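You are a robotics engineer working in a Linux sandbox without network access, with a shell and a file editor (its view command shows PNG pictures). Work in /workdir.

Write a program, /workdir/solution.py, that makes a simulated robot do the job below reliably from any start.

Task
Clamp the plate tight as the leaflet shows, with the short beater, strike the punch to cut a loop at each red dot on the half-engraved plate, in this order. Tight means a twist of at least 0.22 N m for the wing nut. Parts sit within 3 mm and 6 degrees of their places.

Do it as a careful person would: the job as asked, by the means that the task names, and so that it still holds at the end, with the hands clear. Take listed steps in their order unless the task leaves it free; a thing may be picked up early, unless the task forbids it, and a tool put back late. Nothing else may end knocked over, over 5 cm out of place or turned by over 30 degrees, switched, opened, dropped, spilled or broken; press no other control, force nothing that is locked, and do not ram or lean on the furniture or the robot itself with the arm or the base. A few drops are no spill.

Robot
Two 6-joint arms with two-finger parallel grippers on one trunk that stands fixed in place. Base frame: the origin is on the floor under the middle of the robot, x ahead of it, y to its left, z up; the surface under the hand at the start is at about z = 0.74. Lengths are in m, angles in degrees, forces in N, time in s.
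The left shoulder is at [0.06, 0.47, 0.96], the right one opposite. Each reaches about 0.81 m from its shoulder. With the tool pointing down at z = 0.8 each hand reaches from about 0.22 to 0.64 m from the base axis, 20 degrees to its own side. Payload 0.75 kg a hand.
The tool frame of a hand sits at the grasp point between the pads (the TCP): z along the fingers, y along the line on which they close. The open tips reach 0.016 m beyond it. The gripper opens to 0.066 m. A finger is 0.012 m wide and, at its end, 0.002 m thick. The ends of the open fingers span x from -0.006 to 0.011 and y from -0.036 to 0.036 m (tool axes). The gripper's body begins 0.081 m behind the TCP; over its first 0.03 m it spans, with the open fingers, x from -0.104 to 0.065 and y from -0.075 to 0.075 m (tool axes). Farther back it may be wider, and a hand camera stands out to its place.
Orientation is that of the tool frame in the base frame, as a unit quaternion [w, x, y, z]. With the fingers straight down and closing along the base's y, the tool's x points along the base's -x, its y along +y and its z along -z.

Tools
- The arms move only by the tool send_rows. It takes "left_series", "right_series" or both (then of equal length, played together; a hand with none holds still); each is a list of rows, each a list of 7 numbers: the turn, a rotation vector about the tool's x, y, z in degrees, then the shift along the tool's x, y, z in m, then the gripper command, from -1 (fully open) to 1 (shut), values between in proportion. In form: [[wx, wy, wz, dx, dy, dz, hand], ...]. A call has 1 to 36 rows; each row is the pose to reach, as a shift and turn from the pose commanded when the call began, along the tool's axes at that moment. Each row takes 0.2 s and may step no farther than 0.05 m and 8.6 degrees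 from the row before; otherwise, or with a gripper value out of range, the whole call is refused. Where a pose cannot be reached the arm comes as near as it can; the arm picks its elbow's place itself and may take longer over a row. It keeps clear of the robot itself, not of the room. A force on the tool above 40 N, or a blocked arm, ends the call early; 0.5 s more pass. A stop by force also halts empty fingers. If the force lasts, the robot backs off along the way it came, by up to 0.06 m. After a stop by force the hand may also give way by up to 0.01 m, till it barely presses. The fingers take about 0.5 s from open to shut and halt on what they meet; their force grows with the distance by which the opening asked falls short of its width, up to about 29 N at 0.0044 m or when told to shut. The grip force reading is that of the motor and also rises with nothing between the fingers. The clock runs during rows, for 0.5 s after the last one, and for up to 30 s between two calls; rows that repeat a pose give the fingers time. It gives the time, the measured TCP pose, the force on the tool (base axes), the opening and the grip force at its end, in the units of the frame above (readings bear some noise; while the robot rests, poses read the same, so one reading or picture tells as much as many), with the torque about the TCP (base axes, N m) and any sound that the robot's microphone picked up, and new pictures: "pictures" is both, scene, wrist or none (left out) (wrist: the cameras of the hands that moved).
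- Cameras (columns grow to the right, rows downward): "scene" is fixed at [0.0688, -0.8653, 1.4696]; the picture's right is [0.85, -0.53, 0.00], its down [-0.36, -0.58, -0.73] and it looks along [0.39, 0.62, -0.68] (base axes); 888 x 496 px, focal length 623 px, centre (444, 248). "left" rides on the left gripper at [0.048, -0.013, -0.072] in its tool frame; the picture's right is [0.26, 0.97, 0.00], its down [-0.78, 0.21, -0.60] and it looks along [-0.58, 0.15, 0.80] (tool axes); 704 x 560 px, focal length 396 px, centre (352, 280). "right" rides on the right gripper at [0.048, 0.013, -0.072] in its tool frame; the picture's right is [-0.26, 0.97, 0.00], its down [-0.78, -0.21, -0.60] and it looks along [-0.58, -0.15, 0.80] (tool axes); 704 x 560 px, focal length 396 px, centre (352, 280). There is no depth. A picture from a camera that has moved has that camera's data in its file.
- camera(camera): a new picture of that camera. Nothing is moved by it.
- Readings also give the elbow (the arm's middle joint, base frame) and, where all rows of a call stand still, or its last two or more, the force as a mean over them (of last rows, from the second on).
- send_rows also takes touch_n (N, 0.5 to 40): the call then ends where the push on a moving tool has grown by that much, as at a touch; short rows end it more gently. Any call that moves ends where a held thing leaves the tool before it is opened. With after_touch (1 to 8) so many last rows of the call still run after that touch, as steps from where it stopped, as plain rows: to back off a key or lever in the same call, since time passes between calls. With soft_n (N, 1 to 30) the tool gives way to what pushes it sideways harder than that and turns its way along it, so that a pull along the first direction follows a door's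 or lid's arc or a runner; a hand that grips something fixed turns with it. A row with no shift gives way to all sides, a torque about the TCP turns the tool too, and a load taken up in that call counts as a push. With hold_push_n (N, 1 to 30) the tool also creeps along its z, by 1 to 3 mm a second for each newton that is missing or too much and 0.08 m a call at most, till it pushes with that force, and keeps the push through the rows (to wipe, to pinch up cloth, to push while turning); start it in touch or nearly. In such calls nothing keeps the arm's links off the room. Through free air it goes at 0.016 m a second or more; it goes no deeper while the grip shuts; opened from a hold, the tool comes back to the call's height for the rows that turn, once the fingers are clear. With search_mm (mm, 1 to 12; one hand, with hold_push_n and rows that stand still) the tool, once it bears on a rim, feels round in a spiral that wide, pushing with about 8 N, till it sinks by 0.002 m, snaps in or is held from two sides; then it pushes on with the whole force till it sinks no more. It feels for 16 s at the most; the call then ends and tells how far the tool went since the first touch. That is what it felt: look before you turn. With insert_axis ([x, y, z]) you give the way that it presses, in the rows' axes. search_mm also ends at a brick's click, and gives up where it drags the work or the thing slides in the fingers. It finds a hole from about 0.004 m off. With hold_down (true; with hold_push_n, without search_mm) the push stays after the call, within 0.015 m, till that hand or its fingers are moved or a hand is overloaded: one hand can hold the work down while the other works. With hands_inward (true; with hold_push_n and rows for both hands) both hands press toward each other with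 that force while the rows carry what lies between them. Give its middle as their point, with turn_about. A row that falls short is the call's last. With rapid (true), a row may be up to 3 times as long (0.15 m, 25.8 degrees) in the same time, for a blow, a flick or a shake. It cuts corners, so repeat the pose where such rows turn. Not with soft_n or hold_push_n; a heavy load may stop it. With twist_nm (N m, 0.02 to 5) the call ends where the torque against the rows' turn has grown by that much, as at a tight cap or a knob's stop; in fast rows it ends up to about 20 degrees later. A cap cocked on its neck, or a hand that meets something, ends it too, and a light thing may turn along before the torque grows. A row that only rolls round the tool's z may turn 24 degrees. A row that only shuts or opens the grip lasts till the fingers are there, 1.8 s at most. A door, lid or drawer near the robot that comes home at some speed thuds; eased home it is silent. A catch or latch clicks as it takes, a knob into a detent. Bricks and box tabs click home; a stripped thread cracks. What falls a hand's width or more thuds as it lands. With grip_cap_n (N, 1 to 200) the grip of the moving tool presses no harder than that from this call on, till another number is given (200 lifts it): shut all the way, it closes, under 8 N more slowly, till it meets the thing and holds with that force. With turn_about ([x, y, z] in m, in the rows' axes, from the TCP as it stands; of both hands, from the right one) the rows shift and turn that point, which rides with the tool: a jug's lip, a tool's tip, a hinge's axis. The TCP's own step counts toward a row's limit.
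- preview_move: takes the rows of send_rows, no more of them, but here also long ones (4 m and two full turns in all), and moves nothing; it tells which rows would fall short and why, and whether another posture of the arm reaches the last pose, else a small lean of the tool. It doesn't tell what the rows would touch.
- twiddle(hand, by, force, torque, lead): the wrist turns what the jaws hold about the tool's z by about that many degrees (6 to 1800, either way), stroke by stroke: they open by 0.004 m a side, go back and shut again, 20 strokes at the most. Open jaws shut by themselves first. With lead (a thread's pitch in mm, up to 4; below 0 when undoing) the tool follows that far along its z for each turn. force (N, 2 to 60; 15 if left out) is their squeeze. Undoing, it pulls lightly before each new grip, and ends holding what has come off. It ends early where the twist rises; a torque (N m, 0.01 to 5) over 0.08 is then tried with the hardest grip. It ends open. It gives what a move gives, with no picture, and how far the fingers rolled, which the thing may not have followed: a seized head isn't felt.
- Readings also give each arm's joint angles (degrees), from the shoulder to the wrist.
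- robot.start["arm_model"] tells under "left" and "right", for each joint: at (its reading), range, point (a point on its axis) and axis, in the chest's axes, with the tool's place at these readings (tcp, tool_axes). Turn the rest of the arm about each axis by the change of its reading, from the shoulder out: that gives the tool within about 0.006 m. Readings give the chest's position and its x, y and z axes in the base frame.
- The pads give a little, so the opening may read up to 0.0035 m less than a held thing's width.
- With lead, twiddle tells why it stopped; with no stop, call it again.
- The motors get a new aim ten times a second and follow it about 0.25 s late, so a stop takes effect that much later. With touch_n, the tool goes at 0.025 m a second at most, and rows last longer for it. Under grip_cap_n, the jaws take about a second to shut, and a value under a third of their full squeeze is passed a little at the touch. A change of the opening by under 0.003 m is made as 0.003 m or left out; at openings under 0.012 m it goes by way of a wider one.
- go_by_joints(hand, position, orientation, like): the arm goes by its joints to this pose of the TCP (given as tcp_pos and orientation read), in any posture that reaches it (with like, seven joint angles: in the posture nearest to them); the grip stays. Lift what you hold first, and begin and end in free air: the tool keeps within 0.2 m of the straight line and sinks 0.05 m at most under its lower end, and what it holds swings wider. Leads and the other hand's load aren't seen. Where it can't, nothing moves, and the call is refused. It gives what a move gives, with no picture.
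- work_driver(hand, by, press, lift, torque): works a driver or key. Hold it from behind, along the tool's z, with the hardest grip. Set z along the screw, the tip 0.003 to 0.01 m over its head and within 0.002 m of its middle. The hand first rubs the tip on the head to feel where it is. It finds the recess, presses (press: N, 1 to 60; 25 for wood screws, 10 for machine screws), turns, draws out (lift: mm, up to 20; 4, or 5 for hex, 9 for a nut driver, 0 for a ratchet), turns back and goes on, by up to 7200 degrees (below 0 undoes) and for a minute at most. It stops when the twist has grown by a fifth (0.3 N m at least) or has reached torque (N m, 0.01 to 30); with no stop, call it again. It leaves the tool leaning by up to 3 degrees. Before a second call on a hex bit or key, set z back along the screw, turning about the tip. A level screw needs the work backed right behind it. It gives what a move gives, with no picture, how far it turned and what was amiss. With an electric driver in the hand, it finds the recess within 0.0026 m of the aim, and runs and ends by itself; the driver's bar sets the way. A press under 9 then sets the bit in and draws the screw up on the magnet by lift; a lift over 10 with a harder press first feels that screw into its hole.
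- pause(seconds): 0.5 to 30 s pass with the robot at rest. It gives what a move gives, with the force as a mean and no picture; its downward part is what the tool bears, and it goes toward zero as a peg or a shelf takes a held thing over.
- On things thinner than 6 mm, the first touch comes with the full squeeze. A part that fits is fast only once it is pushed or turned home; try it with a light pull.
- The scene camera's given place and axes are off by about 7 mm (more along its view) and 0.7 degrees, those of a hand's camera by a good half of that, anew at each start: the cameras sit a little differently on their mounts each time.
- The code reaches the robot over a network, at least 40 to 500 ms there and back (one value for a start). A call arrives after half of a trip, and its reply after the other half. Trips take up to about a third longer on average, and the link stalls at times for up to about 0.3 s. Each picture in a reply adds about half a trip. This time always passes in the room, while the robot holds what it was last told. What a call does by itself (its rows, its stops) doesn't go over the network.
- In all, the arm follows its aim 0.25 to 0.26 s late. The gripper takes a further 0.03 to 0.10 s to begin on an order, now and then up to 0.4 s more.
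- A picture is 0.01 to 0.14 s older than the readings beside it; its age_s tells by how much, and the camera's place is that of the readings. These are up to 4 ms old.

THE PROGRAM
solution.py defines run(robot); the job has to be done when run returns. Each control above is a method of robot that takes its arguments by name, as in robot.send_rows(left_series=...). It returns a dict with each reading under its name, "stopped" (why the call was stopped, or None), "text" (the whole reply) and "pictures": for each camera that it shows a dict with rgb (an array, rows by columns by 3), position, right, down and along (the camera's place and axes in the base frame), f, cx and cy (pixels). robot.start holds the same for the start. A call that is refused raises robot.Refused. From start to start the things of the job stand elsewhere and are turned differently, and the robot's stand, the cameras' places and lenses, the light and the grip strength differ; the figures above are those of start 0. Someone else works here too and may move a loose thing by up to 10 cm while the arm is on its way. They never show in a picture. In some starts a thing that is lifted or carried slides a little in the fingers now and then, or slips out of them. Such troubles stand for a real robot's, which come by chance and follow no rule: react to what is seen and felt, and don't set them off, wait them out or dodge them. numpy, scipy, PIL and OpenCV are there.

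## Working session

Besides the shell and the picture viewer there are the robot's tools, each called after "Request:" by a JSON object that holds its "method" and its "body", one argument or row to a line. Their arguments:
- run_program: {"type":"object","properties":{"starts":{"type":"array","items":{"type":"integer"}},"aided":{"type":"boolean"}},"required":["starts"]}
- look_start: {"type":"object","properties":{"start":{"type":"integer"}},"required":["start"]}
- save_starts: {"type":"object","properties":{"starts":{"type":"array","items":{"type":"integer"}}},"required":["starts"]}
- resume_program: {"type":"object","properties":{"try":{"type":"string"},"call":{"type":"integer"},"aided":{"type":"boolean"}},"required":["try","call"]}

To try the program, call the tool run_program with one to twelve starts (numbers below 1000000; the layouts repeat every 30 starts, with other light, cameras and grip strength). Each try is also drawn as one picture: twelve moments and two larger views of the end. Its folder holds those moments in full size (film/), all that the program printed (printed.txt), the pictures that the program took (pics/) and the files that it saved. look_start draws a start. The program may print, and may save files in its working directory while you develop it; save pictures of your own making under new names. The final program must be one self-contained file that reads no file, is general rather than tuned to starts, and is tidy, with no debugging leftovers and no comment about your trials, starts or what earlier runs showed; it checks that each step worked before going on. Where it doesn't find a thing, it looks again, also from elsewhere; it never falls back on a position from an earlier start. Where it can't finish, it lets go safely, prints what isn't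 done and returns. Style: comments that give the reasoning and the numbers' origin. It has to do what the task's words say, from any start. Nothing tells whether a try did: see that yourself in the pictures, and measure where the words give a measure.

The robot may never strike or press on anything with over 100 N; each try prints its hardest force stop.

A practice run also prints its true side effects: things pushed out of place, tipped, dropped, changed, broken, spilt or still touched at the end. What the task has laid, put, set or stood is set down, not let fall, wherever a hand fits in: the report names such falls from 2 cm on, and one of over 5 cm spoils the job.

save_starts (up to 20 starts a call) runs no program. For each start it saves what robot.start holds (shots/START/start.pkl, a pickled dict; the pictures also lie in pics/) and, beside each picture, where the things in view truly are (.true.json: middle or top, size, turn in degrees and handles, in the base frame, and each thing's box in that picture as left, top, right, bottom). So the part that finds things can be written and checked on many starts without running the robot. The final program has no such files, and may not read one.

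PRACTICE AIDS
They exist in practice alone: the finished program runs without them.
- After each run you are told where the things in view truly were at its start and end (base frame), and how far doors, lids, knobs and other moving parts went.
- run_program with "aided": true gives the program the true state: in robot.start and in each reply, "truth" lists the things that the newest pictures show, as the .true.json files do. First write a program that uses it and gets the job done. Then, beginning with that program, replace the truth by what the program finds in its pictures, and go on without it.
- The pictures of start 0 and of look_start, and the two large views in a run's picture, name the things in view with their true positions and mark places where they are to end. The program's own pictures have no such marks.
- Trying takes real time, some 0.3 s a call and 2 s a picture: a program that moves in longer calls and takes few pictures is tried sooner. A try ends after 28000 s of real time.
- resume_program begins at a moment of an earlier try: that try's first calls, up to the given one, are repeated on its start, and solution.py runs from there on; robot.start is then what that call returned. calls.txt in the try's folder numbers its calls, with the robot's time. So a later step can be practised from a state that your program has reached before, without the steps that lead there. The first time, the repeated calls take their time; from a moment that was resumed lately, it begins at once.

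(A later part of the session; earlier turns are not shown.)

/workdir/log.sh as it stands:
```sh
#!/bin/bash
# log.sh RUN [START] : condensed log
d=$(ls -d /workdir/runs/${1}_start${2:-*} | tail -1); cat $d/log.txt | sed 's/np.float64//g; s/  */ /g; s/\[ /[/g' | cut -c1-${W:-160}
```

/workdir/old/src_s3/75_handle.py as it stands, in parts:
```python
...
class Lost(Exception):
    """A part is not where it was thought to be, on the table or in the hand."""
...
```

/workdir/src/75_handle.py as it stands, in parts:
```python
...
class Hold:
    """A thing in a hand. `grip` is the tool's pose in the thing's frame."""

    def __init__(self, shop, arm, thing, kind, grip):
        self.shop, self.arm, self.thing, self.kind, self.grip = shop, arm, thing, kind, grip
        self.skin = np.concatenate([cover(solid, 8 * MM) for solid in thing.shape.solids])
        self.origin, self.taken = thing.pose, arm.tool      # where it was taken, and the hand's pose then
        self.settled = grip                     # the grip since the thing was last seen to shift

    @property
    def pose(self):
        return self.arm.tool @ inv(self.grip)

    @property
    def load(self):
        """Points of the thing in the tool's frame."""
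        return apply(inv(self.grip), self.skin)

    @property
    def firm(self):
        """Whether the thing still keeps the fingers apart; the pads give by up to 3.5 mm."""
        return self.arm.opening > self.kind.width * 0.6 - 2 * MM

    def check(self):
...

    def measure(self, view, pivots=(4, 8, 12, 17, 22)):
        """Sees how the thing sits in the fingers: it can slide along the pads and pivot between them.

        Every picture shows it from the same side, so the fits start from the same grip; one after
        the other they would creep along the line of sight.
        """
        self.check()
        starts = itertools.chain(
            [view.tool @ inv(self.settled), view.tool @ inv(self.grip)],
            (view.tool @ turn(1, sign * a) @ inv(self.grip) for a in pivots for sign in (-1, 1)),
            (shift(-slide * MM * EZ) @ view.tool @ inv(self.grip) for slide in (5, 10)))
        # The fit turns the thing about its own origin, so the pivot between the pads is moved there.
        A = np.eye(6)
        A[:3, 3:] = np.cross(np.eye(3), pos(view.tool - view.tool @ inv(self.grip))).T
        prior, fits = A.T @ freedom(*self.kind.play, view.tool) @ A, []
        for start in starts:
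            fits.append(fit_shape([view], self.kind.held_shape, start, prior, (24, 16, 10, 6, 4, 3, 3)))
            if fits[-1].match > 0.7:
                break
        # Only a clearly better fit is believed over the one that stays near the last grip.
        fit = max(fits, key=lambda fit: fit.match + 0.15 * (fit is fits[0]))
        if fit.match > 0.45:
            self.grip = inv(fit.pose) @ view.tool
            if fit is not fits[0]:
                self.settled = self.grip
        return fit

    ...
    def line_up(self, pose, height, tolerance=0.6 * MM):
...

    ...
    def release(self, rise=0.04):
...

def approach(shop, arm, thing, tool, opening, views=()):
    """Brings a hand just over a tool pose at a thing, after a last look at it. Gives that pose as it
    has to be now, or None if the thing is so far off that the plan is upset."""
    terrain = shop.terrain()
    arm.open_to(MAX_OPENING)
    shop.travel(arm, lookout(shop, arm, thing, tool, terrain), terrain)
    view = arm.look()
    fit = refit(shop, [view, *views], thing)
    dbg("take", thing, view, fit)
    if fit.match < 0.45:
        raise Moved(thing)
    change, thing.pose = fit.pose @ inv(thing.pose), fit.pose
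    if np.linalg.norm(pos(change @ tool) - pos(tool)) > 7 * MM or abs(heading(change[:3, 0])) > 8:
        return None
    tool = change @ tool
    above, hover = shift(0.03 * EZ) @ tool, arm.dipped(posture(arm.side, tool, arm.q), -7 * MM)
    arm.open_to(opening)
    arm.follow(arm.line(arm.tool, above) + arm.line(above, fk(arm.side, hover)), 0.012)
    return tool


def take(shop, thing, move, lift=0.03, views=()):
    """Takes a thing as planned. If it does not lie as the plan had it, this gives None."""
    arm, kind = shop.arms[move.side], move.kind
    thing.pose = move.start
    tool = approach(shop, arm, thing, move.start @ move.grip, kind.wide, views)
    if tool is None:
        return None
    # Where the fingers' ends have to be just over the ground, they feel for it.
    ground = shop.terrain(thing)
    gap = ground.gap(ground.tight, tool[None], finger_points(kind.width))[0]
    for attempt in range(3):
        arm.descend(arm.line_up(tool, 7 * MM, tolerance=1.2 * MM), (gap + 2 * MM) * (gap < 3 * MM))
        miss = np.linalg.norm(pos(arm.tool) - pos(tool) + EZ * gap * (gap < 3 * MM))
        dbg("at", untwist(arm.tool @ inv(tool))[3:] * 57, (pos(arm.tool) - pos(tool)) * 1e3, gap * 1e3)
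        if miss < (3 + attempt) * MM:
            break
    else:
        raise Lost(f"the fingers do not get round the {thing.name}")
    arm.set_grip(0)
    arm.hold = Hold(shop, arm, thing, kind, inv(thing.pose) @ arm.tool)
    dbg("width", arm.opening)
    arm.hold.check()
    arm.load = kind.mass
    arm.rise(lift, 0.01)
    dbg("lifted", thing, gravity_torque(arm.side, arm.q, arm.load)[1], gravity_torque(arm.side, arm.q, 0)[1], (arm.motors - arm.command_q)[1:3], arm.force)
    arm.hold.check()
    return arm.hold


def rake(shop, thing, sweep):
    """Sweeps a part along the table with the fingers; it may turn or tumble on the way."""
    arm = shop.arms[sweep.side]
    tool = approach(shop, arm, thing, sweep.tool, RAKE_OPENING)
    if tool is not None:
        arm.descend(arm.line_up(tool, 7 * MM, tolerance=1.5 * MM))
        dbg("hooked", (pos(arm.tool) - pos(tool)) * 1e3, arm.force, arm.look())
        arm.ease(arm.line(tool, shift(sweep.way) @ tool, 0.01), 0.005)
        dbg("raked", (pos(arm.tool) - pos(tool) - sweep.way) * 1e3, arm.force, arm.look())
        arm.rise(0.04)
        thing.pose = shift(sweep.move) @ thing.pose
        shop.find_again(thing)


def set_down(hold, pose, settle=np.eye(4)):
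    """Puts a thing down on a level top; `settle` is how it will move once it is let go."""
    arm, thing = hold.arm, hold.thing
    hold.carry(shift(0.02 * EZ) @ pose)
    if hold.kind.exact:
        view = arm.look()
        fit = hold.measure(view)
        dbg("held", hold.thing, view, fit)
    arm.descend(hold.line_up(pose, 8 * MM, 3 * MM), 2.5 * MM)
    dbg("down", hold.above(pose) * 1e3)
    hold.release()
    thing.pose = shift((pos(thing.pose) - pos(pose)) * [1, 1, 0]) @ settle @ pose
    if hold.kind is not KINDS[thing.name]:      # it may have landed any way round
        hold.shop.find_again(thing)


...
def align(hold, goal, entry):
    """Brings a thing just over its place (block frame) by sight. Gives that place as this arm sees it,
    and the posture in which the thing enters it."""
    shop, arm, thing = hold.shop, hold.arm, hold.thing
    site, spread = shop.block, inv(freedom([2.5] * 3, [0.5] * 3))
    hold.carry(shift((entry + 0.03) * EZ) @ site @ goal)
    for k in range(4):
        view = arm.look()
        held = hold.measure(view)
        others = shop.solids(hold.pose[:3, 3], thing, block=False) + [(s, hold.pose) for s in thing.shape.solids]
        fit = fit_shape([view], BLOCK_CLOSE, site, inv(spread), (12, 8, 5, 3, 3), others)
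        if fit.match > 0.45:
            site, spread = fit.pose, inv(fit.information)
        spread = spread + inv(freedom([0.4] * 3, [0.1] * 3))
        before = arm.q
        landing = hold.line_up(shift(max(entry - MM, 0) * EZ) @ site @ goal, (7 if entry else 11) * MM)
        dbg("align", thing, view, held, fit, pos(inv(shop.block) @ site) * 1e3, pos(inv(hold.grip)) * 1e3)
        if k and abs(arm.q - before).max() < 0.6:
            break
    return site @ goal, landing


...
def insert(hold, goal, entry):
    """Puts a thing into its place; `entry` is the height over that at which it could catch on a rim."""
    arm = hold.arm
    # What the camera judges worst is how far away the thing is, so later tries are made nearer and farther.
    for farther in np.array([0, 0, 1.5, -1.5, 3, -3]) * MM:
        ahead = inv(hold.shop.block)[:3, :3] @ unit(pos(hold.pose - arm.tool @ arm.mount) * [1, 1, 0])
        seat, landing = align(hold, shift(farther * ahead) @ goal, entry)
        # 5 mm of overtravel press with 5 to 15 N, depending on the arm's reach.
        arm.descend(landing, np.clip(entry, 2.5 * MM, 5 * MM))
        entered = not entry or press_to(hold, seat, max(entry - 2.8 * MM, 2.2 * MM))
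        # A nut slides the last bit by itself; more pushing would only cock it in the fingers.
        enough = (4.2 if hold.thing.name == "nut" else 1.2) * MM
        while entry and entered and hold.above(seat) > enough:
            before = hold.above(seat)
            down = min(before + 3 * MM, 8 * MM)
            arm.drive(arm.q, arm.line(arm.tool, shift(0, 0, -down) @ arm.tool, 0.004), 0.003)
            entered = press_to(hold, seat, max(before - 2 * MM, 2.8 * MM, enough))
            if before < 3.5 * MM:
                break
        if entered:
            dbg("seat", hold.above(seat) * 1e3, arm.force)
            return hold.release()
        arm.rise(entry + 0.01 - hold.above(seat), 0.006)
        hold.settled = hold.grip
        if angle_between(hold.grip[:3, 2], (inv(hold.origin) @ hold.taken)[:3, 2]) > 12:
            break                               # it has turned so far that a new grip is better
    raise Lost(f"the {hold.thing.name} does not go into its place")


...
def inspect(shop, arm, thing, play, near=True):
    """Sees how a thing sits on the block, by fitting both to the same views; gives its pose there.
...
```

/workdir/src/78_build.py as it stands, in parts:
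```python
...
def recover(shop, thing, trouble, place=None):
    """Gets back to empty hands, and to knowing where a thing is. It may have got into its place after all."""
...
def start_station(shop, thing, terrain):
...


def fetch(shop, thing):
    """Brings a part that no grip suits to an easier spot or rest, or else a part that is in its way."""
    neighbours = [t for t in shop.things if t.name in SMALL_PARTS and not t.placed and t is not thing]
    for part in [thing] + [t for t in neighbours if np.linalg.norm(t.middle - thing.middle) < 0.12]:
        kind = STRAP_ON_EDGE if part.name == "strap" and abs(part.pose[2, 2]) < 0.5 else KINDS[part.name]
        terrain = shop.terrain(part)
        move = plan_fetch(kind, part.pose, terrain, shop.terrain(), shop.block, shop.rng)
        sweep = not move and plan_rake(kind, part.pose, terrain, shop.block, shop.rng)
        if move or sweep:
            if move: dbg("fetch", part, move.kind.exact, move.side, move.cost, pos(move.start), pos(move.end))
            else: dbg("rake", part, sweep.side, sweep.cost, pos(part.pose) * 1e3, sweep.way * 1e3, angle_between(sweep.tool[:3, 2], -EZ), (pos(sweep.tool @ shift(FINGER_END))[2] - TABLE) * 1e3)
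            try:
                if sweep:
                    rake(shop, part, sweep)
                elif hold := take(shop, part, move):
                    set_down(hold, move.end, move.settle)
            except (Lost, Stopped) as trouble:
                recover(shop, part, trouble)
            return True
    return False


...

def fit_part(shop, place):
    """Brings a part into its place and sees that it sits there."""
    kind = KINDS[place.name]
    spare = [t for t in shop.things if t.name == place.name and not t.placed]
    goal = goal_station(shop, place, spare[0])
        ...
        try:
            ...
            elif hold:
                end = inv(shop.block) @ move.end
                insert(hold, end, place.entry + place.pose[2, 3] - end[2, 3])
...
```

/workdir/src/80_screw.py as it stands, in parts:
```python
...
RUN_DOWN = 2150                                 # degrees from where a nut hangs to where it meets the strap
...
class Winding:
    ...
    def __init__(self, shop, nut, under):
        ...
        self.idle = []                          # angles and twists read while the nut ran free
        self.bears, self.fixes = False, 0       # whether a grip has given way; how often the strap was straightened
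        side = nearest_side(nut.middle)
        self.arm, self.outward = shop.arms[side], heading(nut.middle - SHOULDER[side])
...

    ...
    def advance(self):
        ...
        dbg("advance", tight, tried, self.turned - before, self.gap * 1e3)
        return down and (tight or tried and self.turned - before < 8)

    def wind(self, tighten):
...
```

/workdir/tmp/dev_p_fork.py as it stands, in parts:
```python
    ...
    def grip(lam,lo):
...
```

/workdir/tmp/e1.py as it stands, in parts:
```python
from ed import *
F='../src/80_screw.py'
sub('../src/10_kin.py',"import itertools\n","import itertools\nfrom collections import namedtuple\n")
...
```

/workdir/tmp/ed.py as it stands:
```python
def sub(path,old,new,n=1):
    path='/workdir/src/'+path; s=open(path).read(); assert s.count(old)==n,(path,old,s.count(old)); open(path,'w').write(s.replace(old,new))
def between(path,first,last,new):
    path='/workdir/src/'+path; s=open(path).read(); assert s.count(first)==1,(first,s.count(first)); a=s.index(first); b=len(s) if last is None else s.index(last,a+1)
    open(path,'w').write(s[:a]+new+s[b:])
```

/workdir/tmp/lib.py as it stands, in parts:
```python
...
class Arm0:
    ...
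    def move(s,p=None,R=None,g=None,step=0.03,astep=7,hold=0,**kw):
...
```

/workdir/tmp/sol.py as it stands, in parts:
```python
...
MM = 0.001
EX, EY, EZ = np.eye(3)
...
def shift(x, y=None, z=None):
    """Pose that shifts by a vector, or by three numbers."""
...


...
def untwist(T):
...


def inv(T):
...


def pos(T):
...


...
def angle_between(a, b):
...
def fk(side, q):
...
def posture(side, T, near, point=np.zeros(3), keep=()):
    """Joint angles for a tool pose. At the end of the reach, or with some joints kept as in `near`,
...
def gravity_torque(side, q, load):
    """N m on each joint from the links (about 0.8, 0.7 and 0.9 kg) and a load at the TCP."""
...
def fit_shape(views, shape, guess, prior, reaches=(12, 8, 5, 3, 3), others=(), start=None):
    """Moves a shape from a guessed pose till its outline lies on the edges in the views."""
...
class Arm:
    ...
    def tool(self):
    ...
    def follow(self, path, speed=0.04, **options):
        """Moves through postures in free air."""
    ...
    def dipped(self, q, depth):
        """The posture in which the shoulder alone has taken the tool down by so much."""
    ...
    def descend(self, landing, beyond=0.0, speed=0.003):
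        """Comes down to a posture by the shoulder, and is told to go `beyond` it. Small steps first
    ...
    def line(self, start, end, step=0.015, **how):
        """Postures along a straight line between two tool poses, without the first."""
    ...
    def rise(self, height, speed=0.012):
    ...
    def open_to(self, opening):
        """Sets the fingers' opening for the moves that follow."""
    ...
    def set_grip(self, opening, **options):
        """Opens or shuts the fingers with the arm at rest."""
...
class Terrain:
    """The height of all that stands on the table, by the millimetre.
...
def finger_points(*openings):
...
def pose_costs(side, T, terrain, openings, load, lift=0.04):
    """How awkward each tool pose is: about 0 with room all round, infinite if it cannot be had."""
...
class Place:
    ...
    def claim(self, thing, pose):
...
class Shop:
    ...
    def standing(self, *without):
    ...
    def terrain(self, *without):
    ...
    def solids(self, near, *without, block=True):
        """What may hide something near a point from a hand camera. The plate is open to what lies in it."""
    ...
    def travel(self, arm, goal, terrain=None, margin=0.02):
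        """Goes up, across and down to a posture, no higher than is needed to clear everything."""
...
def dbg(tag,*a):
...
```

```bash
cd /workdir/tmp; cat > e16.py <<'EOF'
from ed import *
H='../src/75_handle.py'
sub(H,'''    @property
    def firm(self):''','''    @property
    def pivoted(self):
        """Whether the thing has turned so far between the pads that the plan for it may not hold."""
        return angle_between(self.grip[:3, 2], (inv(self.origin) @ self.taken)[:3, 2]) > 12

    @property
    def firm(self):''')
sub(H,'''        for start in starts:
            fits.append(fit_shape([view], self.kind.held_shape, start, prior, (24, 16, 10, 6, 4, 3, 3)))
''','''        others = self.shop.solids(pos(self.pose))
        for start in starts:
            fits.append(fit_shape([view], self.kind.held_shape, start, prior, (24, 16, 10, 6, 4, 3, 3), others))
''')
sub(H,'''    tool = change @ tool
    above, hover = shift(0.03 * EZ) @ tool, arm.dipped(posture(arm.side, tool, arm.q), -7 * MM)
    arm.open_to(opening)
    arm.follow(arm.line(arm.tool, above) + arm.line(above, fk(arm.side, hover)), 0.012)
    return tool
''','''    hover(arm, change @ tool, opening)
    return change @ tool
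''')
sub(H,'''def approach(shop''','''def hover(arm, tool, opening):
    """Brings a hand from near by to just over a tool pose, from straight above."""
    above, goal = shift(0.03 * EZ) @ tool, arm.dipped(posture(arm.side, tool, arm.q), -7 * MM)
    arm.open_to(opening)
    arm.follow(arm.line(arm.tool, above) + arm.line(above, fk(arm.side, goal)), 0.012)


def approach(shop''')
between(H,'    # Where the fingers\' ends have to be just over the ground','def rake(','''    # Where the fingers' ends have to be just over the ground, they feel for it.
    ground = shop.terrain(thing)
    gap = ground.gap(ground.tight, tool[None], finger_points(kind.width))[0]
    if gap < -3 * MM:                           # the last look has moved them onto a neighbour
        return None
    come_down(arm, thing, tool, gap)
    return Hold(shop, arm, thing, kind, inv(thing.pose) @ arm.tool).lift(lift)


def take_again(hold, seat):
    """Takes a thing out of its place just as it was put there, where no other grip may have room."""
    shop, arm = hold.shop, hold.arm
    hold.grip = hold.settled = inv(hold.origin) @ hold.taken
    arm.open_to(hold.kind.loose)
    shop.travel(arm, posture(arm.side, shift(0.05 * EZ) @ seat @ hold.grip, arm.q))
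    hover(arm, seat @ hold.grip, hold.kind.loose)
    come_down(arm, hold.thing, seat @ hold.grip, 3 * MM)
    hold.lift(0.03)


''')
sub(H,'''def take(shop, thing, move''','''def come_down(arm, thing, tool, gap):
    """Brings the fingers round a thing and shuts them; `gap` is the room that they have below."""
    feel = gap < 3 * MM
    for attempt in range(3):
        arm.descend(arm.line_up(tool, 7 * MM, tolerance=1.2 * MM), (gap + 2 * MM) * feel)
        dbg("at", untwist(arm.tool @ inv(tool))[3:] * 57, (pos(arm.tool) - pos(tool)) * 1e3, gap * 1e3)
        if np.linalg.norm(pos(arm.tool) - pos(tool) + EZ * gap * feel) < (3 + attempt) * MM:
            return arm.set_grip(0)
    raise Lost(f"the fingers do not get round the {thing.name}")


def take(shop, thing, move''')
sub(H,'''    def measure(self''','''    def lift(self, height):
        arm = self.arm
        arm.hold = self
        dbg("width", arm.opening)
        self.check()
        arm.load = self.kind.mass
        arm.rise(height, 0.01)
        dbg("lifted", self.thing, gravity_torque(arm.side, arm.q, arm.load)[1], gravity_torque(arm.side, arm.q, 0)[1], (arm.motors - arm.command_q)[1:3], arm.force)
        self.check()
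        return self

    def measure(self''')
sub(H,'''        held = hold.measure(view)
        others =''','''        held = hold.measure(view)
        if hold.pivoted and np.isinf(pose_costs(arm.side, site @ goal @ hold.grip, Terrain(shop.standing(), 0),
                                                (hold.kind.width,), hold.kind.mass)):
            dbg("PIVOTED", thing, view, held)
            raise Lost(f"the {thing.name} has turned in the fingers")
        others =''')
sub(H,'''            return hold.release()
''','''            hold.release()
            return seat
''')
sub(H,'''        if angle_between(hold.grip[:3, 2], (inv(hold.origin) @ hold.taken)[:3, 2]) > 12:
            break                               # it has turned so far that a new grip is better
''','''        if hold.pivoted:
            break                               # a new grip is better
''')
sub(H,'''at which it could catch on a rim."""''','''at which it could catch on a rim.
    Gives the place as this arm sees it."""''')
B='../src/78_build.py'
between(B,'''                end = inv(shop.block) @ move.end''','''        except (Lost, Stopped) as trouble:
            recover(shop, thing, trouble, place)''','''                put_in(hold, place, inv(shop.block) @ move.end)
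''')
sub(B,'''def fit_part(shop, place):''','''def put_in(hold, place, end):
    """Lets a part go at a pose in or just over its place, and sees how it sits. One that sits askew
    where the planner finds no grip for it is taken out again as it was put in."""
    shop, thing, drop = hold.shop, hold.thing, end[2, 3] - place.pose[2, 3]
    for attempt in range(3):
        seat = insert(hold, end, place.entry - drop)
        thing.pose = shift(0, 0, -drop) @ shop.block @ end
        place.claim(thing, inspect(shop, hold.arm, thing, 0.8 if place.entry else 3))
        if thing.placed or attempt == 2 or np.isfinite(start_station(shop, thing, shop.terrain(thing)).least):
            return
        dbg("RETAKE", thing)
        take_again(hold, seat)


def fit_part(shop, place):''')
S='../src/80_screw.py'
sub(S,'''        return down and (tight or tried and self.turned - before < 8)
''','''        resists = down and (tight or tried and self.turned - before < 8)
        # The twist takes some 60 degrees to build up, so sooner than that it has to show twice.
        self.resisted += resists
        return resists and (self.turned > RUN_DOWN + 60 or self.resisted > 1)
''')
sub(S,'''        self.bears, self.fixes = False, 0       # whether a grip has given way; how often the strap was straightened
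''','''        self.bears = False                      # whether a grip has given way
        self.resisted, self.fixes = 0, 0        # how often the nut seemed tight, and the strap was straightened
''')
EOF
python3 e16.py; cd ..; grep -n "hover\|\.lift\b\|held_shape" src/[0-9]*.py; grep -h " stroke .* True" runs/083*/log.txt | awk '{print $4,$5,$6}' | sort -n | tr '\n' ';'
```

```text
src/60_plan.py:101:        self.play, self.held_shape = play, shape
src/75_handle.py:108:            fits.append(fit_shape([view], self.kind.held_shape, start, prior, (24, 16, 10, 6, 4, 3, 3), others))
src/75_handle.py:142:def hover(arm, tool, opening):
src/75_handle.py:163:    hover(arm, change @ tool, opening)
src/75_handle.py:191:    return Hold(shop, arm, thing, kind, inv(thing.pose) @ arm.tool).lift(lift)
src/75_handle.py:200:    hover(arm, seat @ hold.grip, hold.kind.loose)
src/75_handle.py:202:    hold.lift(0.03)
src/80_screw.py:170:            # Coming down to the hover leaves the shoulder's friction taken up for the last bit.
src/80_screw.py:174:        dbg("hover", self.state(start))
src/85_strike.py:20:KINDS["beater"].held_shape = BEATER.plain(2.5)
2104 False True;2107 False True;2113 False True;2144 False True;2144 False True;2150 False True;2151 False True;2163 False True;2165 True False;2178 False True;2197 False True;2197 True False;2202 True False;2204 False True;2205 True False;2212 True False;2238 False True;2248 True False;2249 True False;2254 True False;2255 True False;2256 True False;2258 True False;2259 False True;2259 False True;2264 True False;2269 True False;2270 True False;2270 True False;2271 False True;2271 True False;2272 True False;2273 True False;2273 True False;2277 True False;2283 False True;2284 False True;2286 False True;2287 False True;2292 False True;2297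 False True;2304 False True;2320 True False;2321 False True;2322 False True;2326 False True;2327 True False;
```

```bash
cd /workdir; cat src/85_strike.py
```

```text
# ----------------------------------------------------------------------------------------------
# Striking the punch. One hand holds it from the side, well under its head. The other holds the
# beater at its balance and strikes with the thick end; between blows it stands aside, and its
# camera tells where the tip is and what has become of the dot.
# ----------------------------------------------------------------------------------------------

KINDS["punch"] = Kind("punch", PUNCH, 0.1, 11.6,
                      [(pinch((0, 0, z), 0, p, 6), abs(p - 74) / 15 + (z - 60) / 15)
                       for p in (68, 74, 80) for z in (60, 66, 72)], ROUND, play=((4, 0.5, 0.8), (1, 1.5, 1)))
KINDS["punch"].wide = 45 * MM                   # its head and its lean in the stand must pass too
# Off the table it can be taken only with the very ends of the fingers.
FALLEN_PUNCH = Kind("punch", PUNCH, 0.1, 12, [(pinch((0, 0, 75), 0, p, d), abs(p - 70) / 15 + (d - 11) / 2)
                                              for p in (55, 62, 70, 78) for d in (11, 12.5)], ROUND)
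KINDS["beater"] = Kind("beater", BEATER, 0.3, 46,
                       [(pinch((x, 0, 19), yaw, p, 4), steep(p) + abs(x - 16) / 12)
                        for p in PITCHES[:-3] for x in (10, 16, 22) for yaw in (0, 180)], np.eye(4),
                       play=((8, 2, 2), (1, 6, 1)))
KINDS["beater"].held_shape = BEATER.plain(2.5)
PUNCH_IN_GLARE = PUNCH.plain(1.2)
PUNCH_LENGTH = PUNCH.corners[:, 2].max()
FACE = turn(1, 90) @ shift(-125 * MM, 0, -21 * MM)      # the beater as it stands on its thick end
SWING = 0.16                                    # height from which it strikes
# How far the command of a blow goes beyond the punch's head, row by row. A blow that dwells there is
# harder, but it bends the wrist, and that turns the beater in the fingers.
BLOWS = ([0.07], [0.06, 0.06], [0.07, 0.07], [0.08, 0.08], [0.08, 0.08])


def plan_strikes(shop, punch, beater, dots, holding=None):
    """The moves that take punch and beater, unless `holding` has taken the punch already.
    Each ends at the turn in which the tool is held over the dots."""
    holder = holding.side if holding else shop.nearest_arm(punch.middle).side
    striker = SIDES[holder == SIDES[0]]
    starts = {thing: start_station(shop, thing, shop.terrain(thing)) for thing in (punch, beater)}
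    skin = np.concatenate([cover(solid, 8 * MM) for solid in BEATER.solids])

    def moves(thing, side, costs):
        """From the costs at the dots, by grip and turn: the moves, the cheapest first."""
        kind, start, k = KINDS[thing.name], starts[thing], SIDES.index(side)
        costs = costs + (start.costs[k] + kind.grip_costs)[:, None]
        for grip, spin in zip(*np.unravel_index(np.argsort(costs, None), costs.shape)):
            yield SimpleNamespace(kind=kind, side=side, grip=kind.grips[grip], cost=costs[grip, spin],
                                  start=start.poses[start.choice[k, grip]], end=ROUND[spin])

    def striking(holding, dot):
        """What each grip and turn of the beater costs with the other hand holding the punch on a dot."""
        q = ik(holder, shift(dot) @ holding.end @ holding.grip)
        terrain = Terrain(shop.standing(punch, beater) + arm_shapes(holder, q, holding.kind.width))
        kind, heads = KINDS["beater"], shift(dot + PUNCH_LENGTH * EZ) @ ROUND @ FACE
        costs = pose_costs(striker, heads @ kind.grips[:, None], terrain, (kind.width,), kind.mass, SWING)
        # Beater and fingers have to pass that hand, the more widely the better, and a blow overshoots.
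        for aside, cost in ((0, np.inf), (5, 0.8), (10, 0.4)):
            swayed = shift(circle(aside * MM, -aside * MM, n=6))[:, None, None] @ heads
            for T, points in ((swayed, skin), (swayed @ kind.grips[:, None], finger_points(kind.width)[::4])):
                gaps = terrain.gap(terrain.wide, T.reshape(-1, 4, 4), points).reshape(T.shape[:3])
                costs += np.where(gaps.min(0) < 2 * MM, cost if points is skin else min(cost, 1), 0)
        return costs

    kind = KINDS["punch"]
    tools = shift(dots)[:, None, None] @ ROUND @ kind.grips[:, None]
    costs = pose_costs(holder, tools, shop.terrain(punch, beater), (kind.width,), kind.mass, 0.07).max(0)
    best, best_cost = None, np.inf
    for first in [holding] if holding else itertools.islice(moves(punch, holder, costs), 12):
        if first.cost < best_cost - 0.5:
            second = next(moves(beater, striker, np.max([striking(first, dot) for dot in dots], 0)))
            if first.cost + second.cost < best_cost:
                best, best_cost = (first, second), first.cost + second.cost
    if best is None:
        raise Failed("the hands do not reach the dots with punch and beater")
    return best


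def find_dot(view, near):
    """The middle of a red dot, 6 mm across, and by how much it is redder than the brass round it."""
    chart = Chart(near[:2] - 0.012, near[:2] + 0.012, near[2], 0.2 * MM)
    F, seen = chart.lay(view)
    redder = chart.band(F[..., 1], seen, 0, 3)[0] - chart.band(F[..., 1], seen, 3.2, 4.5)[0]
    redder *= seen & (np.linalg.norm(chart.points - near, axis=-1) < 7 * MM)
    return chart.peak(redder), redder.max()


def find_point(view, dot, near):
    """Where the punch's dark point ends on the plate, within 5 mm of a guess; None if it does not show."""
    # In this mix of red and green, dot and brass are equally bright.
    colours = [np.median(sample(view.image, view.project(dot + circle(r * MM, 0))), 0)[:2] for r in (1.8, 4.2)]
    light = view.image[..., :2] @ np.linalg.lstsq(colours, np.ones(2), 0.05)[0].astype(np.float32)
    # Nearly upright lines in a plane that faces the camera: the point is the one that stays dark longest.
    eye = pos(view.camera)
    across, slope = unit(np.cross(near - eye, EZ)), (eye - near)[2] / np.linalg.norm((eye - near)[:2])
    side, lean, up = np.meshgrid(np.arange(-5, 5, 0.15), np.arange(-0.15, 0.16, 0.025),
                                 np.arange(-7, 7 + 9 / slope, 0.2) * slope, indexing="ij")
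    lines = (near + MM * ((side + lean * up)[..., None] * across + up[..., None] * EZ)).reshape(-1, up.shape[-1], 3)
    flank = MM * (1.3 + 0.06 * abs(up[0, 0, :, None])) * across
    left, middle, right = (sample(light, view.project(lines + s * flank)) for s in (-1, 0, 1))
    dark = np.clip(np.minimum(np.minimum(left, right), 1.2) - middle, 0, 0.45)
    k = np.argmax(np.cumsum(dark[:, ::-1] - 0.12, 1).max(1))
    steps = np.correlate(dark[k], np.r_[-np.ones(10), 0, np.ones(10)] / 10, "valid")[:51]
    ray = lines[k, 10 + np.argmax(steps)] - eye
    return eye + ray * (near - eye)[2] / ray[2] if steps.max() > 0.1 else None


def shows_loop(view, dot, others):
    """Whether a pale line runs round a dot; None if too much of the brass there is hidden or in glare."""
    rays = dot + np.arange(2.5, 14, 0.25)[:, None, None] * circle(MM, 0)
    blue = sample(view.image[..., 2], view.project(rays))
    clear = view.inside(view.project(rays[30])) & ~view.hidden(rays[30], others) & (blue[-12:].min(0) < 215)
    # A fresh cut is a quarter bluer than even the brightest brass 2 mm beside it; grain is under a tenth.
    ridges = ((blue[8:-8] + 10) / (np.maximum(blue[:-16], blue[16:]) + 10)).max(0)
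    dbg("ridge", clear.mean(), np.median(ridges[clear]) if clear.any() else 0.0)
    return bool(np.median(ridges[clear]) > 1.12) if clear.mean() > 0.55 else None


def turn_back(hold, home):
    """A blow can swing the beater round in the fingers till its thick end meets the hand. So the hand
    comes down on an arc about the thin end, which stays on the table and turns it back."""
    arm, tool, skin = hold.arm, home @ hold.grip, hold.skin
    swings = about(BEATER.corners[:, 0].min() * EX, turn(1, np.arange(-70, -5, 10)))
    arc = shift(pos(home @ swings @ hold.grip) - pos(tool)) @ tool
    hold.skin = np.r_[skin, apply(about(pos(hold.grip), turn(1, -55)), skin)]
    hold.carry(shift(0.03 * EZ) @ arc[0] @ inv(hold.grip))
    hold.skin = skin
    arm.follow([posture(arm.side, T, arm.q) for T in arc], 0.01)


def sight_stand(shop, arm, tool=None):
    """Sees where the punch's stand is now, from near a tool pose or else from above; gives the views."""
    stand, = shop.named("stand")
    for attempt in range(3):
        if tool is None:
            views = shop.peek(arm, stand.middle + 0.06 * EZ, 0.15, -60, 10)
        else:
            shop.travel(arm, lookout(shop, arm, stand, shift(pos(stand.pose)) @ tool, shop.terrain()))
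            views = [arm.look()]
        fit = refit(shop, views, stand)
        dbg("stand", stand, *views, fit, (pos(fit.pose) - pos(stand.pose)) * 1e3)
        if fit.match > 0.45:
            stand.pose = fit.pose
            return views
        shop.find_again(stand)
    raise Failed("the punch's stand is not seen clearly")


def find_punch(shop, punch):
    """Looks for the punch in its stand, and else wherever it may have fallen."""
    stand, = shop.named("stand")
    last, punch.pose = punch.pose, stand.pose @ shift(PUNCH_IN_STAND * EZ)
    views = sight_stand(shop, shop.nearest_arm(stand.middle))
    punch.pose = stand.pose @ shift(PUNCH_IN_STAND * EZ)
    fit = refit(shop, views, punch)
    dbg("punch in stand?", punch, *views, fit)
    if fit.match < 0.4:
        punch.pose = shift(pos(last)) @ turn(1, 90)
        shop.find_again(punch)


def return_punch(hold, pose):
    """Stands the punch in its stand, turned as in this pose."""
    shop, arm, punch = hold.shop, hold.arm, hold.thing
    shop.end_waiting()
    upright = shift(PUNCH_IN_STAND * EZ) @ turn(2, heading(pose[:3, 0]))
    sight_stand(shop, arm, upright @ hold.grip)
    seat = shift(pos(shop.named("stand")[0].pose)) @ upright
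    depth = STAND.corners[:, 2].max() - PUNCH_IN_STAND
    for attempt in range(4):
        hold.carry(shift((depth + 0.015) * EZ) @ seat)
        view = arm.look()
        fit = hold.measure(view)
        dbg("punch over stand", punch, view, fit)
        arm.descend(hold.line_up(shift((depth - 8 * MM) * EZ) @ seat, 0.015, MM))
        if hold.above(seat) < depth - 4 * MM:
            break
        arm.rise(0.015, 0.006)
        hold.settled = hold.grip
    else:
        raise Failed("the punch does not go into its stand")
    arm.follow(arm.line(arm.tool, shift(1.5 * MM * EZ) @ seat @ hold.grip, 0.005), 0.004)
    dbg("in stand", (pos(hold.pose) - pos(seat)) * 1e3, arm.force)
    hold.release(0.002)
    arm.set_grip(KINDS["punch"].wide)
    arm.follow(arm.line(arm.tool, arm.tool @ shift(0, 0, -0.035)), 0.01)
    punch.pose = seat
    view = arm.look()
    fit = refit(shop, [view], punch)
    dbg("punch back", punch, view, fit)
    if fit.match < 0.4:
        raise Moved(punch)


def pick_up_punch(shop, punch):
    """Takes the punch from where it has fallen to its stand."""
    kind, terrain = FALLEN_PUNCH, shop.terrain(punch)
    seat = shop.named("stand")[0].pose @ shift(PUNCH_IN_STAND * EZ)
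    for attempt in range(3):
        move = Move(kind, *(Station(kind, T, terrain, (kind.width, kind.wide)) for T in (punch.pose, seat)))
        dbg("pick up", move.side, move.cost)
        hold = np.isfinite(move.cost) and take(shop, punch, move)
        if hold:
            return return_punch(hold, move.end)
    raise Failed("no hand can pick up the punch")


class Chasing:
    """Both hands at work on the clamped plate."""

    def __init__(self, shop):
        self.shop = shop
        self.plate, self.stand = shop.named("plate")[0], shop.named("stand")[0]
        self.tools = shop.named("punch")[0], shop.named("beater")[0]
        self.dots = apply(self.plate.pose, DOTS)
        self.uncut = list(range(len(DOTS)))
        self.holding = self.striking = None     # the plans for punch and beater
        self.home = None                        # where the beater was first taken, till it is back
        self.post = None                        # the posture in which the striking arm stands aside
        self.poor = []                          # directions from which the dots showed badly
        self.bias = np.zeros(3)                 # where the holding arm must aim, less where the dot is

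    @property
    def punch(self):
        return self.shop.hold_on(self.tools[0])

    @property
    def beater(self):
        return self.shop.hold_on(self.tools[1])

    def take_punch(self):
        shop, punch = self.shop, self.tools[0]
        for attempt in range(4):
            if self.punch:
                return
            # A second view from the side tells how far away the slim punch is.
            views = sight_stand(shop, shop.nearest_arm(self.stand.middle))
            punch.pose = self.stand.pose @ shift(PUNCH_IN_STAND * EZ)
            self.holding = plan_strikes(shop, *self.tools, self.dots)[0]
            take(shop, punch, self.holding, 0.05, views)
        raise Failed("the punch could not be taken")

    def take_beater(self):
        shop, beater = self.shop, self.tools[1]
        for attempt in range(4):
            if self.beater:
                self.home = self.beater.origin if self.home is None else self.home
                return
            self.striking = plan_strikes(shop, *self.tools, self.dots, self.holding)[1]
            take(shop, beater, self.striking)
        raise Failed("the beater could not be taken")

    def return_beater(self):
        if self.home is not None:
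            self.take_beater()
            if self.beater.measure(self.beater.arm.look()).match < 0.45:
                turn_back(self.beater, self.home)
            set_down(self.beater, self.home)
            self.home = None

    def mind_punch(self, *poses):
        """Makes the holding arm an obstacle for the other, as it is and with the punch at these poses."""
        hold, arm = self.punch, self.punch.arm
        self.shop.waiting, self.shop.in_the_way = arm, []
        for q in [arm.q] + [ik(arm.side, T @ hold.grip) for T in poses]:
            self.shop.in_the_way += arm_shapes(arm.side, q, arm.opening) + [(PUNCH, fk(arm.side, q) @ inv(hold.grip))]

    def screens(self):
        """What may hide the punch or the plate from the striking hand's camera."""
        return self.shop.solids(self.plate.middle, self.plate) + [
            (solid, T) for shape, T in self.shop.in_the_way if shape is not PUNCH for solid in shape.solids]

    def aside(self, dot):
        """A posture of the striking arm from which its camera sees the tip on a dot, past the beater."""
        shop, hold, n = self.shop, self.beater, 12000
        arm, terrain = hold.arm, shop.terrain()
        # Random turns of the hand, each with the dot at a random place in the upper part of the picture.
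        yaw, lean, pitch, u, v, distance = shop.rng.uniform((-70, -35, -90, -0.75, -0.55, 0.13),
                                                            (70, 35, 90, 0.75, 0.1, 0.26), (n, 6)).T
        axes = turn(2, yaw) @ self.striking.end @ FACE @ self.striking.grip @ turn(0, lean) @ turn(1, pitch)
        sight = arm.mount @ shift(distance[:, None] * unit(np.c_[u, v, np.ones(n)]))
        tools = shift(dot - pos(axes @ sight)) @ axes
        marks = dot + np.r_[circle(5, 0, n=4), circle(13, 0, n=8), circle(7, 20, n=4), circle(7, 45, n=4)] * MM
        view, seen = imagined(arm, np.eye(4), arm.opening), apply(inv(tools), marks).reshape(-1, 3)
        beater = [(solid, inv(hold.grip)) for solid in BEATER.solids]
        clear = (view.inside(view.project(seen), 20) & ~view.hidden(seen, beater, 3 * MM)).reshape(n, -1)
        # The lines of sight have to come out of the plate inside its rim.
        eyes, rim = pos(tools @ arm.mount), pos(self.plate.pose) + 0.03 * EZ
        rays = eyes[:, None] - marks
        exits = marks + rays * np.maximum(rim - marks, 0)[:, 2:] / np.maximum(rays[..., 2:], MM)
        clear &= np.linalg.norm((exits - rim)[..., :2], axis=-1) < PLATE.hollow[0] * MM + 3 * MM
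        q = ik(arm.side, tools)
        far = abs(q - ik(arm.side, shift(dot + PUNCH_LENGTH * EZ) @ self.striking.end @ FACE @ hold.grip)).max(1)
        reserve = lifting_reserve(arm.side, q, arm.load)
        # Seen from straight above, the plate mirrors the ceiling lights.
        scores = (3 * clear.mean(1) - 5 * distance - abs(angle_between(eyes - dot, EZ) - 48) / 25 - (far / 90) ** 2
                  - (2 * np.maximum(1.2 - reserve, 0)) ** 2 - sum(2 * np.exp(-(angle_between(eyes - dot, way) / 18) ** 2)
                                                                  for way in self.poor))
        scores[(joint_room(q) < 3) | (reserve < 0.4) | ~clear[:, :4].all(1)] = -np.inf
        others, skin = self.screens(), hand_skin(arm, arm.opening)
        best, best_score = None, -np.inf
        for k in np.argsort(-scores):
            if scores[k] <= best_score:
                break
            if terrain.gap(terrain.wide, tools[k:k + 1], skin)[0] > 0.015:
                hidden = imagined(arm, tools[k], arm.opening).hidden(marks, others, 3 * MM)
                score = scores[k] - 3 * (hidden & clear[k]).mean() - 3 * (hidden | ~clear[k])[:12].mean()
                if score > best_score:
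                    best, best_score = q[k], score
        if best is None:
            raise Failed("there is no view of the punch's tip")
        dbg("aside", best_score, best, lifting_reserve(arm.side, best, arm.load))
        return best

    def watch(self, k):
        """Looks from aside till dot k shows well. Gives the view, the dot's place there, what may hide
        things, and whether its loop is cut."""
        for attempt in range(6):
            hold = self.beater
            self.post = self.aside(self.dots[k]) if self.post is None else self.post
            if abs(hold.arm.q - self.post).max() > 3:
                self.shop.travel(hold.arm, self.post)
            view = hold.arm.look()
            held = hold.measure(view)
            others = self.screens() + [(solid, hold.pose) for solid in BEATER.solids]
            fit = fit_shape([view], PLATE, self.plate.pose, freedom([2, 2, 1], [0.4] * 3), (10, 7, 5, 3, 3), others)
            dot, redder = find_dot(view, apply(fit.pose, DOTS)[k] if fit.match > 0.4 else self.dots[k])
            cut = shows_loop(view, dot, others)
            dbg("watch", view, (BEATER, held), (PLATE, fit), float(redder), cut, (dot - self.dots[k]) * 1e3,
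                untwist(self.striking.grip @ inv(hold.grip)) * ([1e3] * 3 + [57.3] * 3))
            # A dot is redder by 0.4 to 0.8, but by under 0.1 where the plate mirrors a lamp.
            if redder > 0.3 and cut is not None:
                return view, dot, others, cut
            self.look_elsewhere(view, dot)
            if held.match < 0.45:
                self.poor.pop()                 # it was the beater that was in the way
                self.return_beater()
                self.take_beater()
        raise Failed("a dot on the plate is not seen clearly")

    def sight_tip(self, view, offset, dot, others):
        """Where the punch's tip stands, and whether that is exact. `offset` is how the two arms differ."""
        hold = self.punch
        for pivot in (0, 6, -6, 12, -12, 18, -18):
            grip = hold.grip @ turn(1, pivot)
            guess = shift(offset) @ hold.arm.tool @ inv(grip)
            guess[2, 3] = dot[2]
            fit = fit_shape([view], PUNCH_IN_GLARE, guess, freedom([4, 4, 0.2], [2, 2, 0.01]), (14, 9, 6, 4, 3, 3), others)
            if fit.match > (0.55 if pivot else 0.45):
                dbg("tip", view, (PUNCH, fit), pivot, (pos(fit.pose) - dot) * 1e3, angle_between(fit.pose[:3, 2], EZ))
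                if pivot:
                    hold.grip = hold.settled = grip
                point = None if pivot else find_point(view, dot, pos(fit.pose))
                return pos(fit.pose) if point is None else point, point is not None
        point = find_point(view, dot, dot)
        return point, point is not None

    def stand_punch(self, k):
        """Stands the punch on dot k; gives False if the loop there turns out to be cut already."""
        hold, arm = self.punch, self.punch.arm
        view = arm.look()
        fit = hold.measure(view, ())
        dbg("punch", view, (PUNCH, fit), untwist(self.holding.grip @ inv(hold.grip)) * ([1e3] * 3 + [57.3] * 3))
        for attempt in range(12):
            goal = shift(self.dots[k] + self.bias) @ self.holding.end
            arm.descend(hold.line_up(goal, 10 * MM), 3 * MM)
            # The tip is on the plate when the hand no longer follows the shoulder's command.
            for _ in range(4):
                before = hold.above(goal)
                arm.ease([arm.dipped(arm.aim, 3 * MM)], 0.003)
                dbg("lower", before * 1e3, hold.above(goal) * 1e3)
                if before - hold.above(goal) < 1.3 * MM:
                    break
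            self.mind_punch()
            view, dot, others, cut = self.watch(k)
            if cut:
                return False
            tip, exact = self.sight_tip(view, dot - self.dots[k] - self.bias, dot, others)
            if tip is not None:
                miss = (tip - dot) * [1, 1, 0]
                self.bias = pos(hold.pose) - self.dots[k] - miss
                dbg("miss", exact, miss * 1e3, (pos(hold.pose) - pos(goal)) * 1e3, arm.force, self.bias * 1e3, tru(self.shop, self.beater.arm, 'punch'))
                # The joints' jumps scatter the tip by about a millimetre; the dot's radius is three.
                if exact and np.linalg.norm(miss) < (1.1 + 0.15 * attempt) * MM:
                    return True
            if not exact and attempt % 3 == 2:
                self.look_elsewhere(view, dot)
            arm.rise(10 * MM, 0.006)
        raise Failed("the punch does not come to stand on its dot")

    def look_elsewhere(self, view, dot):
        self.post = None
        self.poor.append(pos(view.camera) - dot)

    def blow(self, beyond):
        """One blow, by the shoulder alone. The arm trails its command by a quarter of a second, so the
        command goes some way beyond the punch's head for the beater to be at speed when it gets there."""
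        hold, arm = self.beater, self.beater.arm
        head = shift(pos(self.punch.pose @ shift(PUNCH_LENGTH * EZ)) - self.bias) @ self.striking.end @ FACE
        touch = posture(arm.side, head @ hold.grip, arm.q)
        top = arm.dipped(touch, -SWING)
        self.shop.travel(arm, top)
        depths = [beyond[0] - 0.13, *beyond, -0.015]        # 0.13 m is nearly a rapid row's limit
        with contextlib.suppress(Stopped):      # the blow has landed all the same
            arm.drive(top, [arm.dipped(touch, depth) for depth in depths], 0.15, rapid=True)
        if arm.reply["stopped"]: dbg("STOP", arm.reply["stopped"])
        arm.follow([top], 0.03)

    def cut(self, k):
        """Strikes, harder each time, till a loop shows round dot k."""
        goal = shift(self.dots[k] + self.bias) @ self.holding.end
        self.mind_punch(goal, shift(0.02 * EZ) @ goal)
        self.post = self.aside(self.dots[k])
        self.shop.travel(self.beater.arm, self.post)
        for beyond in BLOWS:
            cut = not self.stand_punch(k)
            if not cut:
                self.blow(beyond)
                view, dot, _, cut = self.watch(k)
                dbg("blow", k, beyond, cut, tru(self.shop, self.beater.arm, 'punch'), tru(self.shop, self.beater.arm, 'plate'))
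                if not cut and beyond is not BLOWS[0]:
                    self.look_elsewhere(view, dot)
            self.punch.arm.rise(0.015, 0.006)
            self.mind_punch()
            if cut:
                return self.uncut.remove(k)
        raise Failed("the blows cut no loop")

    def work(self):
        """Goes on from wherever the work stands."""
        shop, (punch, beater) = self.shop, self.tools
        if not (self.punch or shop.in_stand(punch)):
            self.return_beater()
            pick_up_punch(shop, punch)
        if self.uncut:
            self.take_punch()
            self.punch.carry(shift(self.dots[self.uncut[0]] + 0.03 * EZ) @ self.holding.end)
            self.mind_punch()
            self.take_beater()
            while self.uncut:
                self.cut(self.uncut[0])
        self.return_beater()
        if self.punch:
            return_punch(self.punch, self.punch.origin)

    def finish(self):
        shop, missing = self.shop, []
        for attempt in range(10):
            try:
                shop.end_waiting()
                while missing:
                    (find_punch if missing[0].name == "punch" else Shop.find_again)(shop, missing[0])
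                    missing.pop(0)
                return self.work()
            except (Lost, Stopped) as trouble:
                missing += get_clear(shop, trouble)
        raise Failed("punch and beater keep slipping or catching")
```

```bash
cd /workdir; grep -h "\] at " runs/08*/log.txt runs/07*/log.txt | awk '$NF<-0.5' | cut -c1-120 | head -20; W=150 ./log.sh 083 165 | awk '/STATE p3/{f=1} f' | head -50
```

```text
[57 162s] at [ 0.01 -0.15 -0.07] [0.22 1.06 0.32] -0.5952716
[301 583s] at [ 0.08 -0.73  0.16] [3.02 1.21 0.67] -2.114296
[308 591s] at [-0.13  0.34 -0.17] [-0.98  0.39  0.7 ] -2.114296
[121 344s] at [ 0.36 -0.94  0.22] [1.01 0.8  4.45] -1.8475652
[323 748s] at [ 0.15 -0.84 -0.12] [ 3.4  -0.09  1.61] -0.9419918
[329 755s] at [ 0.49  0.22 -0.83] [-0.23  0.43  0.18] -0.9419918
[82 200s] at [ 0.19 -0.48 -0.23] [1.49 0.94 2.09] -1.2079477
[275 606s] at [-0.02 -2.37  0.11] [ 7.07  0.36 24.99] -28.238594
[278 611s] at [ 0.07 -2.82  0.03] [ 8.55  0.6  28.63] -28.238594
[284 620s] at [-0.17 -2.41  0.21] [ 7.45  0.14 24.89] -28.238594
[310 696s] at [-0.15 -3.2   0.08] [ 9.15  0.14 29.92] -28.483152
[314 702s] at [-0.03 -2.63 -0.16] [ 8.24  0.79 28.07] -28.483152
[317 707s] at [-0.13 -2.52  0.33] [ 7.65  0.02 26.17] -28.483152
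[344 795s] at [ 0.06 -2.87  0.15] [ 9.24  0.63 25.62] -27.504326
[347 800s] at [-0.   -3.19  0.17] [ 9.9   0.51 30.42] -27.504326
[350 805s] at [ 0.06 -2.34  0.26] [ 6.97  0.8  24.26] -27.504326
[376 899s] at [-0.15 -1.52  0.07] [ 4.04 -0.61 15.3 ] -19.37759
[380 905s] at [-0.25 -1.61  0.2 ] [ 4.96 -0.24 14.99] -19.37759
[383 909s] at [-0.19 -2.31  0.27] [ 7.81 -0.3  19.85] -19.37759
[404 964s] at [ 0.15 -2.46 -0.04] [ 7.32  0.22 25.27] -31.687141
[252 525s] STATE p3 at call 252
[252 525s] plan post right False 1.441 3.992 47 38 38
[255 563s] take post m0.84/109 [-1.3 0.1 -1. ] #29
[256 564s] line_up 0 0.3282 0.2738
[257 566s] descend 0 0.04765 0.2203 3.397 5.552
[258 567s] at [0.28 -0.23 -0.01] [0.95 0.2 0.5 ] 15.666246
[259 568s] width 0.0166
[260 570s] lifted post 8.589 8.188 [2.86 -0.34] [6.5 3.6 -5.2]
[261 573s] TEXT stopped in row 5 (right hand): the held thing left the tool; the commanded pose is now the measured one
[261 573s] TROUBLE stopped in row 5 (right hand): the held thing left the tool; the commanded pose is now the measured one
[264 576s] dropped post [0.56 -0.31 0.85] [133.4 4.3 19.9] y66.0 t0 [79.3 -297.1 -21.1] y-32.0 t90 [118.5 -323.8 -10.1] y-157.0 t0 #30
[265 577s] anchor [0.01 -0.01 0.01 0. 0.01 0. ]
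[270 588s] find post 0 [(1.0)] [588.9 -461.41 748.92] [-1. -0. -0.]
[270 588s] fetch post False right 4.882 [0.59 -0.46 0.75] [0.44 -0.45 0.75]
[272 599s] take post m0.60/50 [2.7 -1.3 0.1] #31
[273 601s] line_up 0 1.014 0.2971
[274 603s] descend 0 0.08418 -0.128 1.827 5.233
[275 606s] at [-0.02 -2.37 0.11] [7.07 0.36 24.99] -28.238594
[276 607s] line_up 0 0.8832 0.2612
[277 608s] descend 0 -0.0999 0.1155 5.124 4.801
[278 611s] at [0.07 -2.82 0.03] [8.55 0.6 28.63] -28.238594
[281 615s] line_up 2 0.7778 0.6417
[283 617s] descend 1 0.313 0.101 2.946 5.728
[284 620s] at [-0.17 -2.41 0.21] [7.45 0.14 24.89] -28.238594
[284 620s] TROUBLE the fingers do not get round the post
[291 632s] find post 0 [(0.67)] [779.24 -527.76 749.13] [-1. 0. 0.]
[291 632s] plan post right False 4.645 7.188 26 49 40
[293 653s] take post m0.03/103 [-1.3 0.6 -0.1] #32
[293 653s] TROUBLE the post is not where it was
[300 667s] find post 0 [(0.37)] [649.64 -584.4 738.88] [-0.97 -0.02 -0.24]
[304 678s] find post 1 [(0.57)] [595.36 -467.21 747.57] [-1. 0. -0.]
[304 678s] fetch post False right 4.525 [0.6 -0.47 0.75] [0.44 -0.41 0.75]
[306 689s] take post m0.78/41 [-4. 4.7 -0.1] #33
[308 692s] line_up 0 0.5083 0.3245
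[309 693s] descend 0 0.5 0.1949 3.492 7.476
[310 696s] at [-0.15 -3.2 0.08] [9.15 0.14 29.92] -28.483152
[311 697s] line_up 0 0.8501 0.1968
[313 699s] descend 1 -0.02177 0.3964 6.132 4.202
[314 702s] at [-0.03 -2.63 -0.16] [8.24 0.79 28.07] -28.483152
[315 704s] line_up 0 0.76 0.3795
[316 705s] descend 0 0.02896 -0.06309 1.782 4.917
[317 707s] at [-0.13 -2.52 0.33] [7.65 0.02 26.17] -28.483152
[317 707s] TROUBLE the fingers do not get round the post
[324 719s] find post 0 [(0.75)] [783.02 -530.73 749.17] [-1. 0. 0.]
[324 719s] plan post right False 4.59 7.138 62 49 40
[326 754s] take post m0.06/104 [-2.4 -0.6 -0.1] #34
[326 754s] TROUBLE the post is not where it was
[333 766s] find post 0 [(0.37)] [585.62 -577.37 749.02] [-1. -0. 0.]
[337 777s] find post 1 [(0.52)] [594.59 -464.54 749.21] [-1. 0. -0.]
[337 777s] fetch post False right 4.151 [0.59 -0.46 0.75] [0.49 -0.41 0.75]
```

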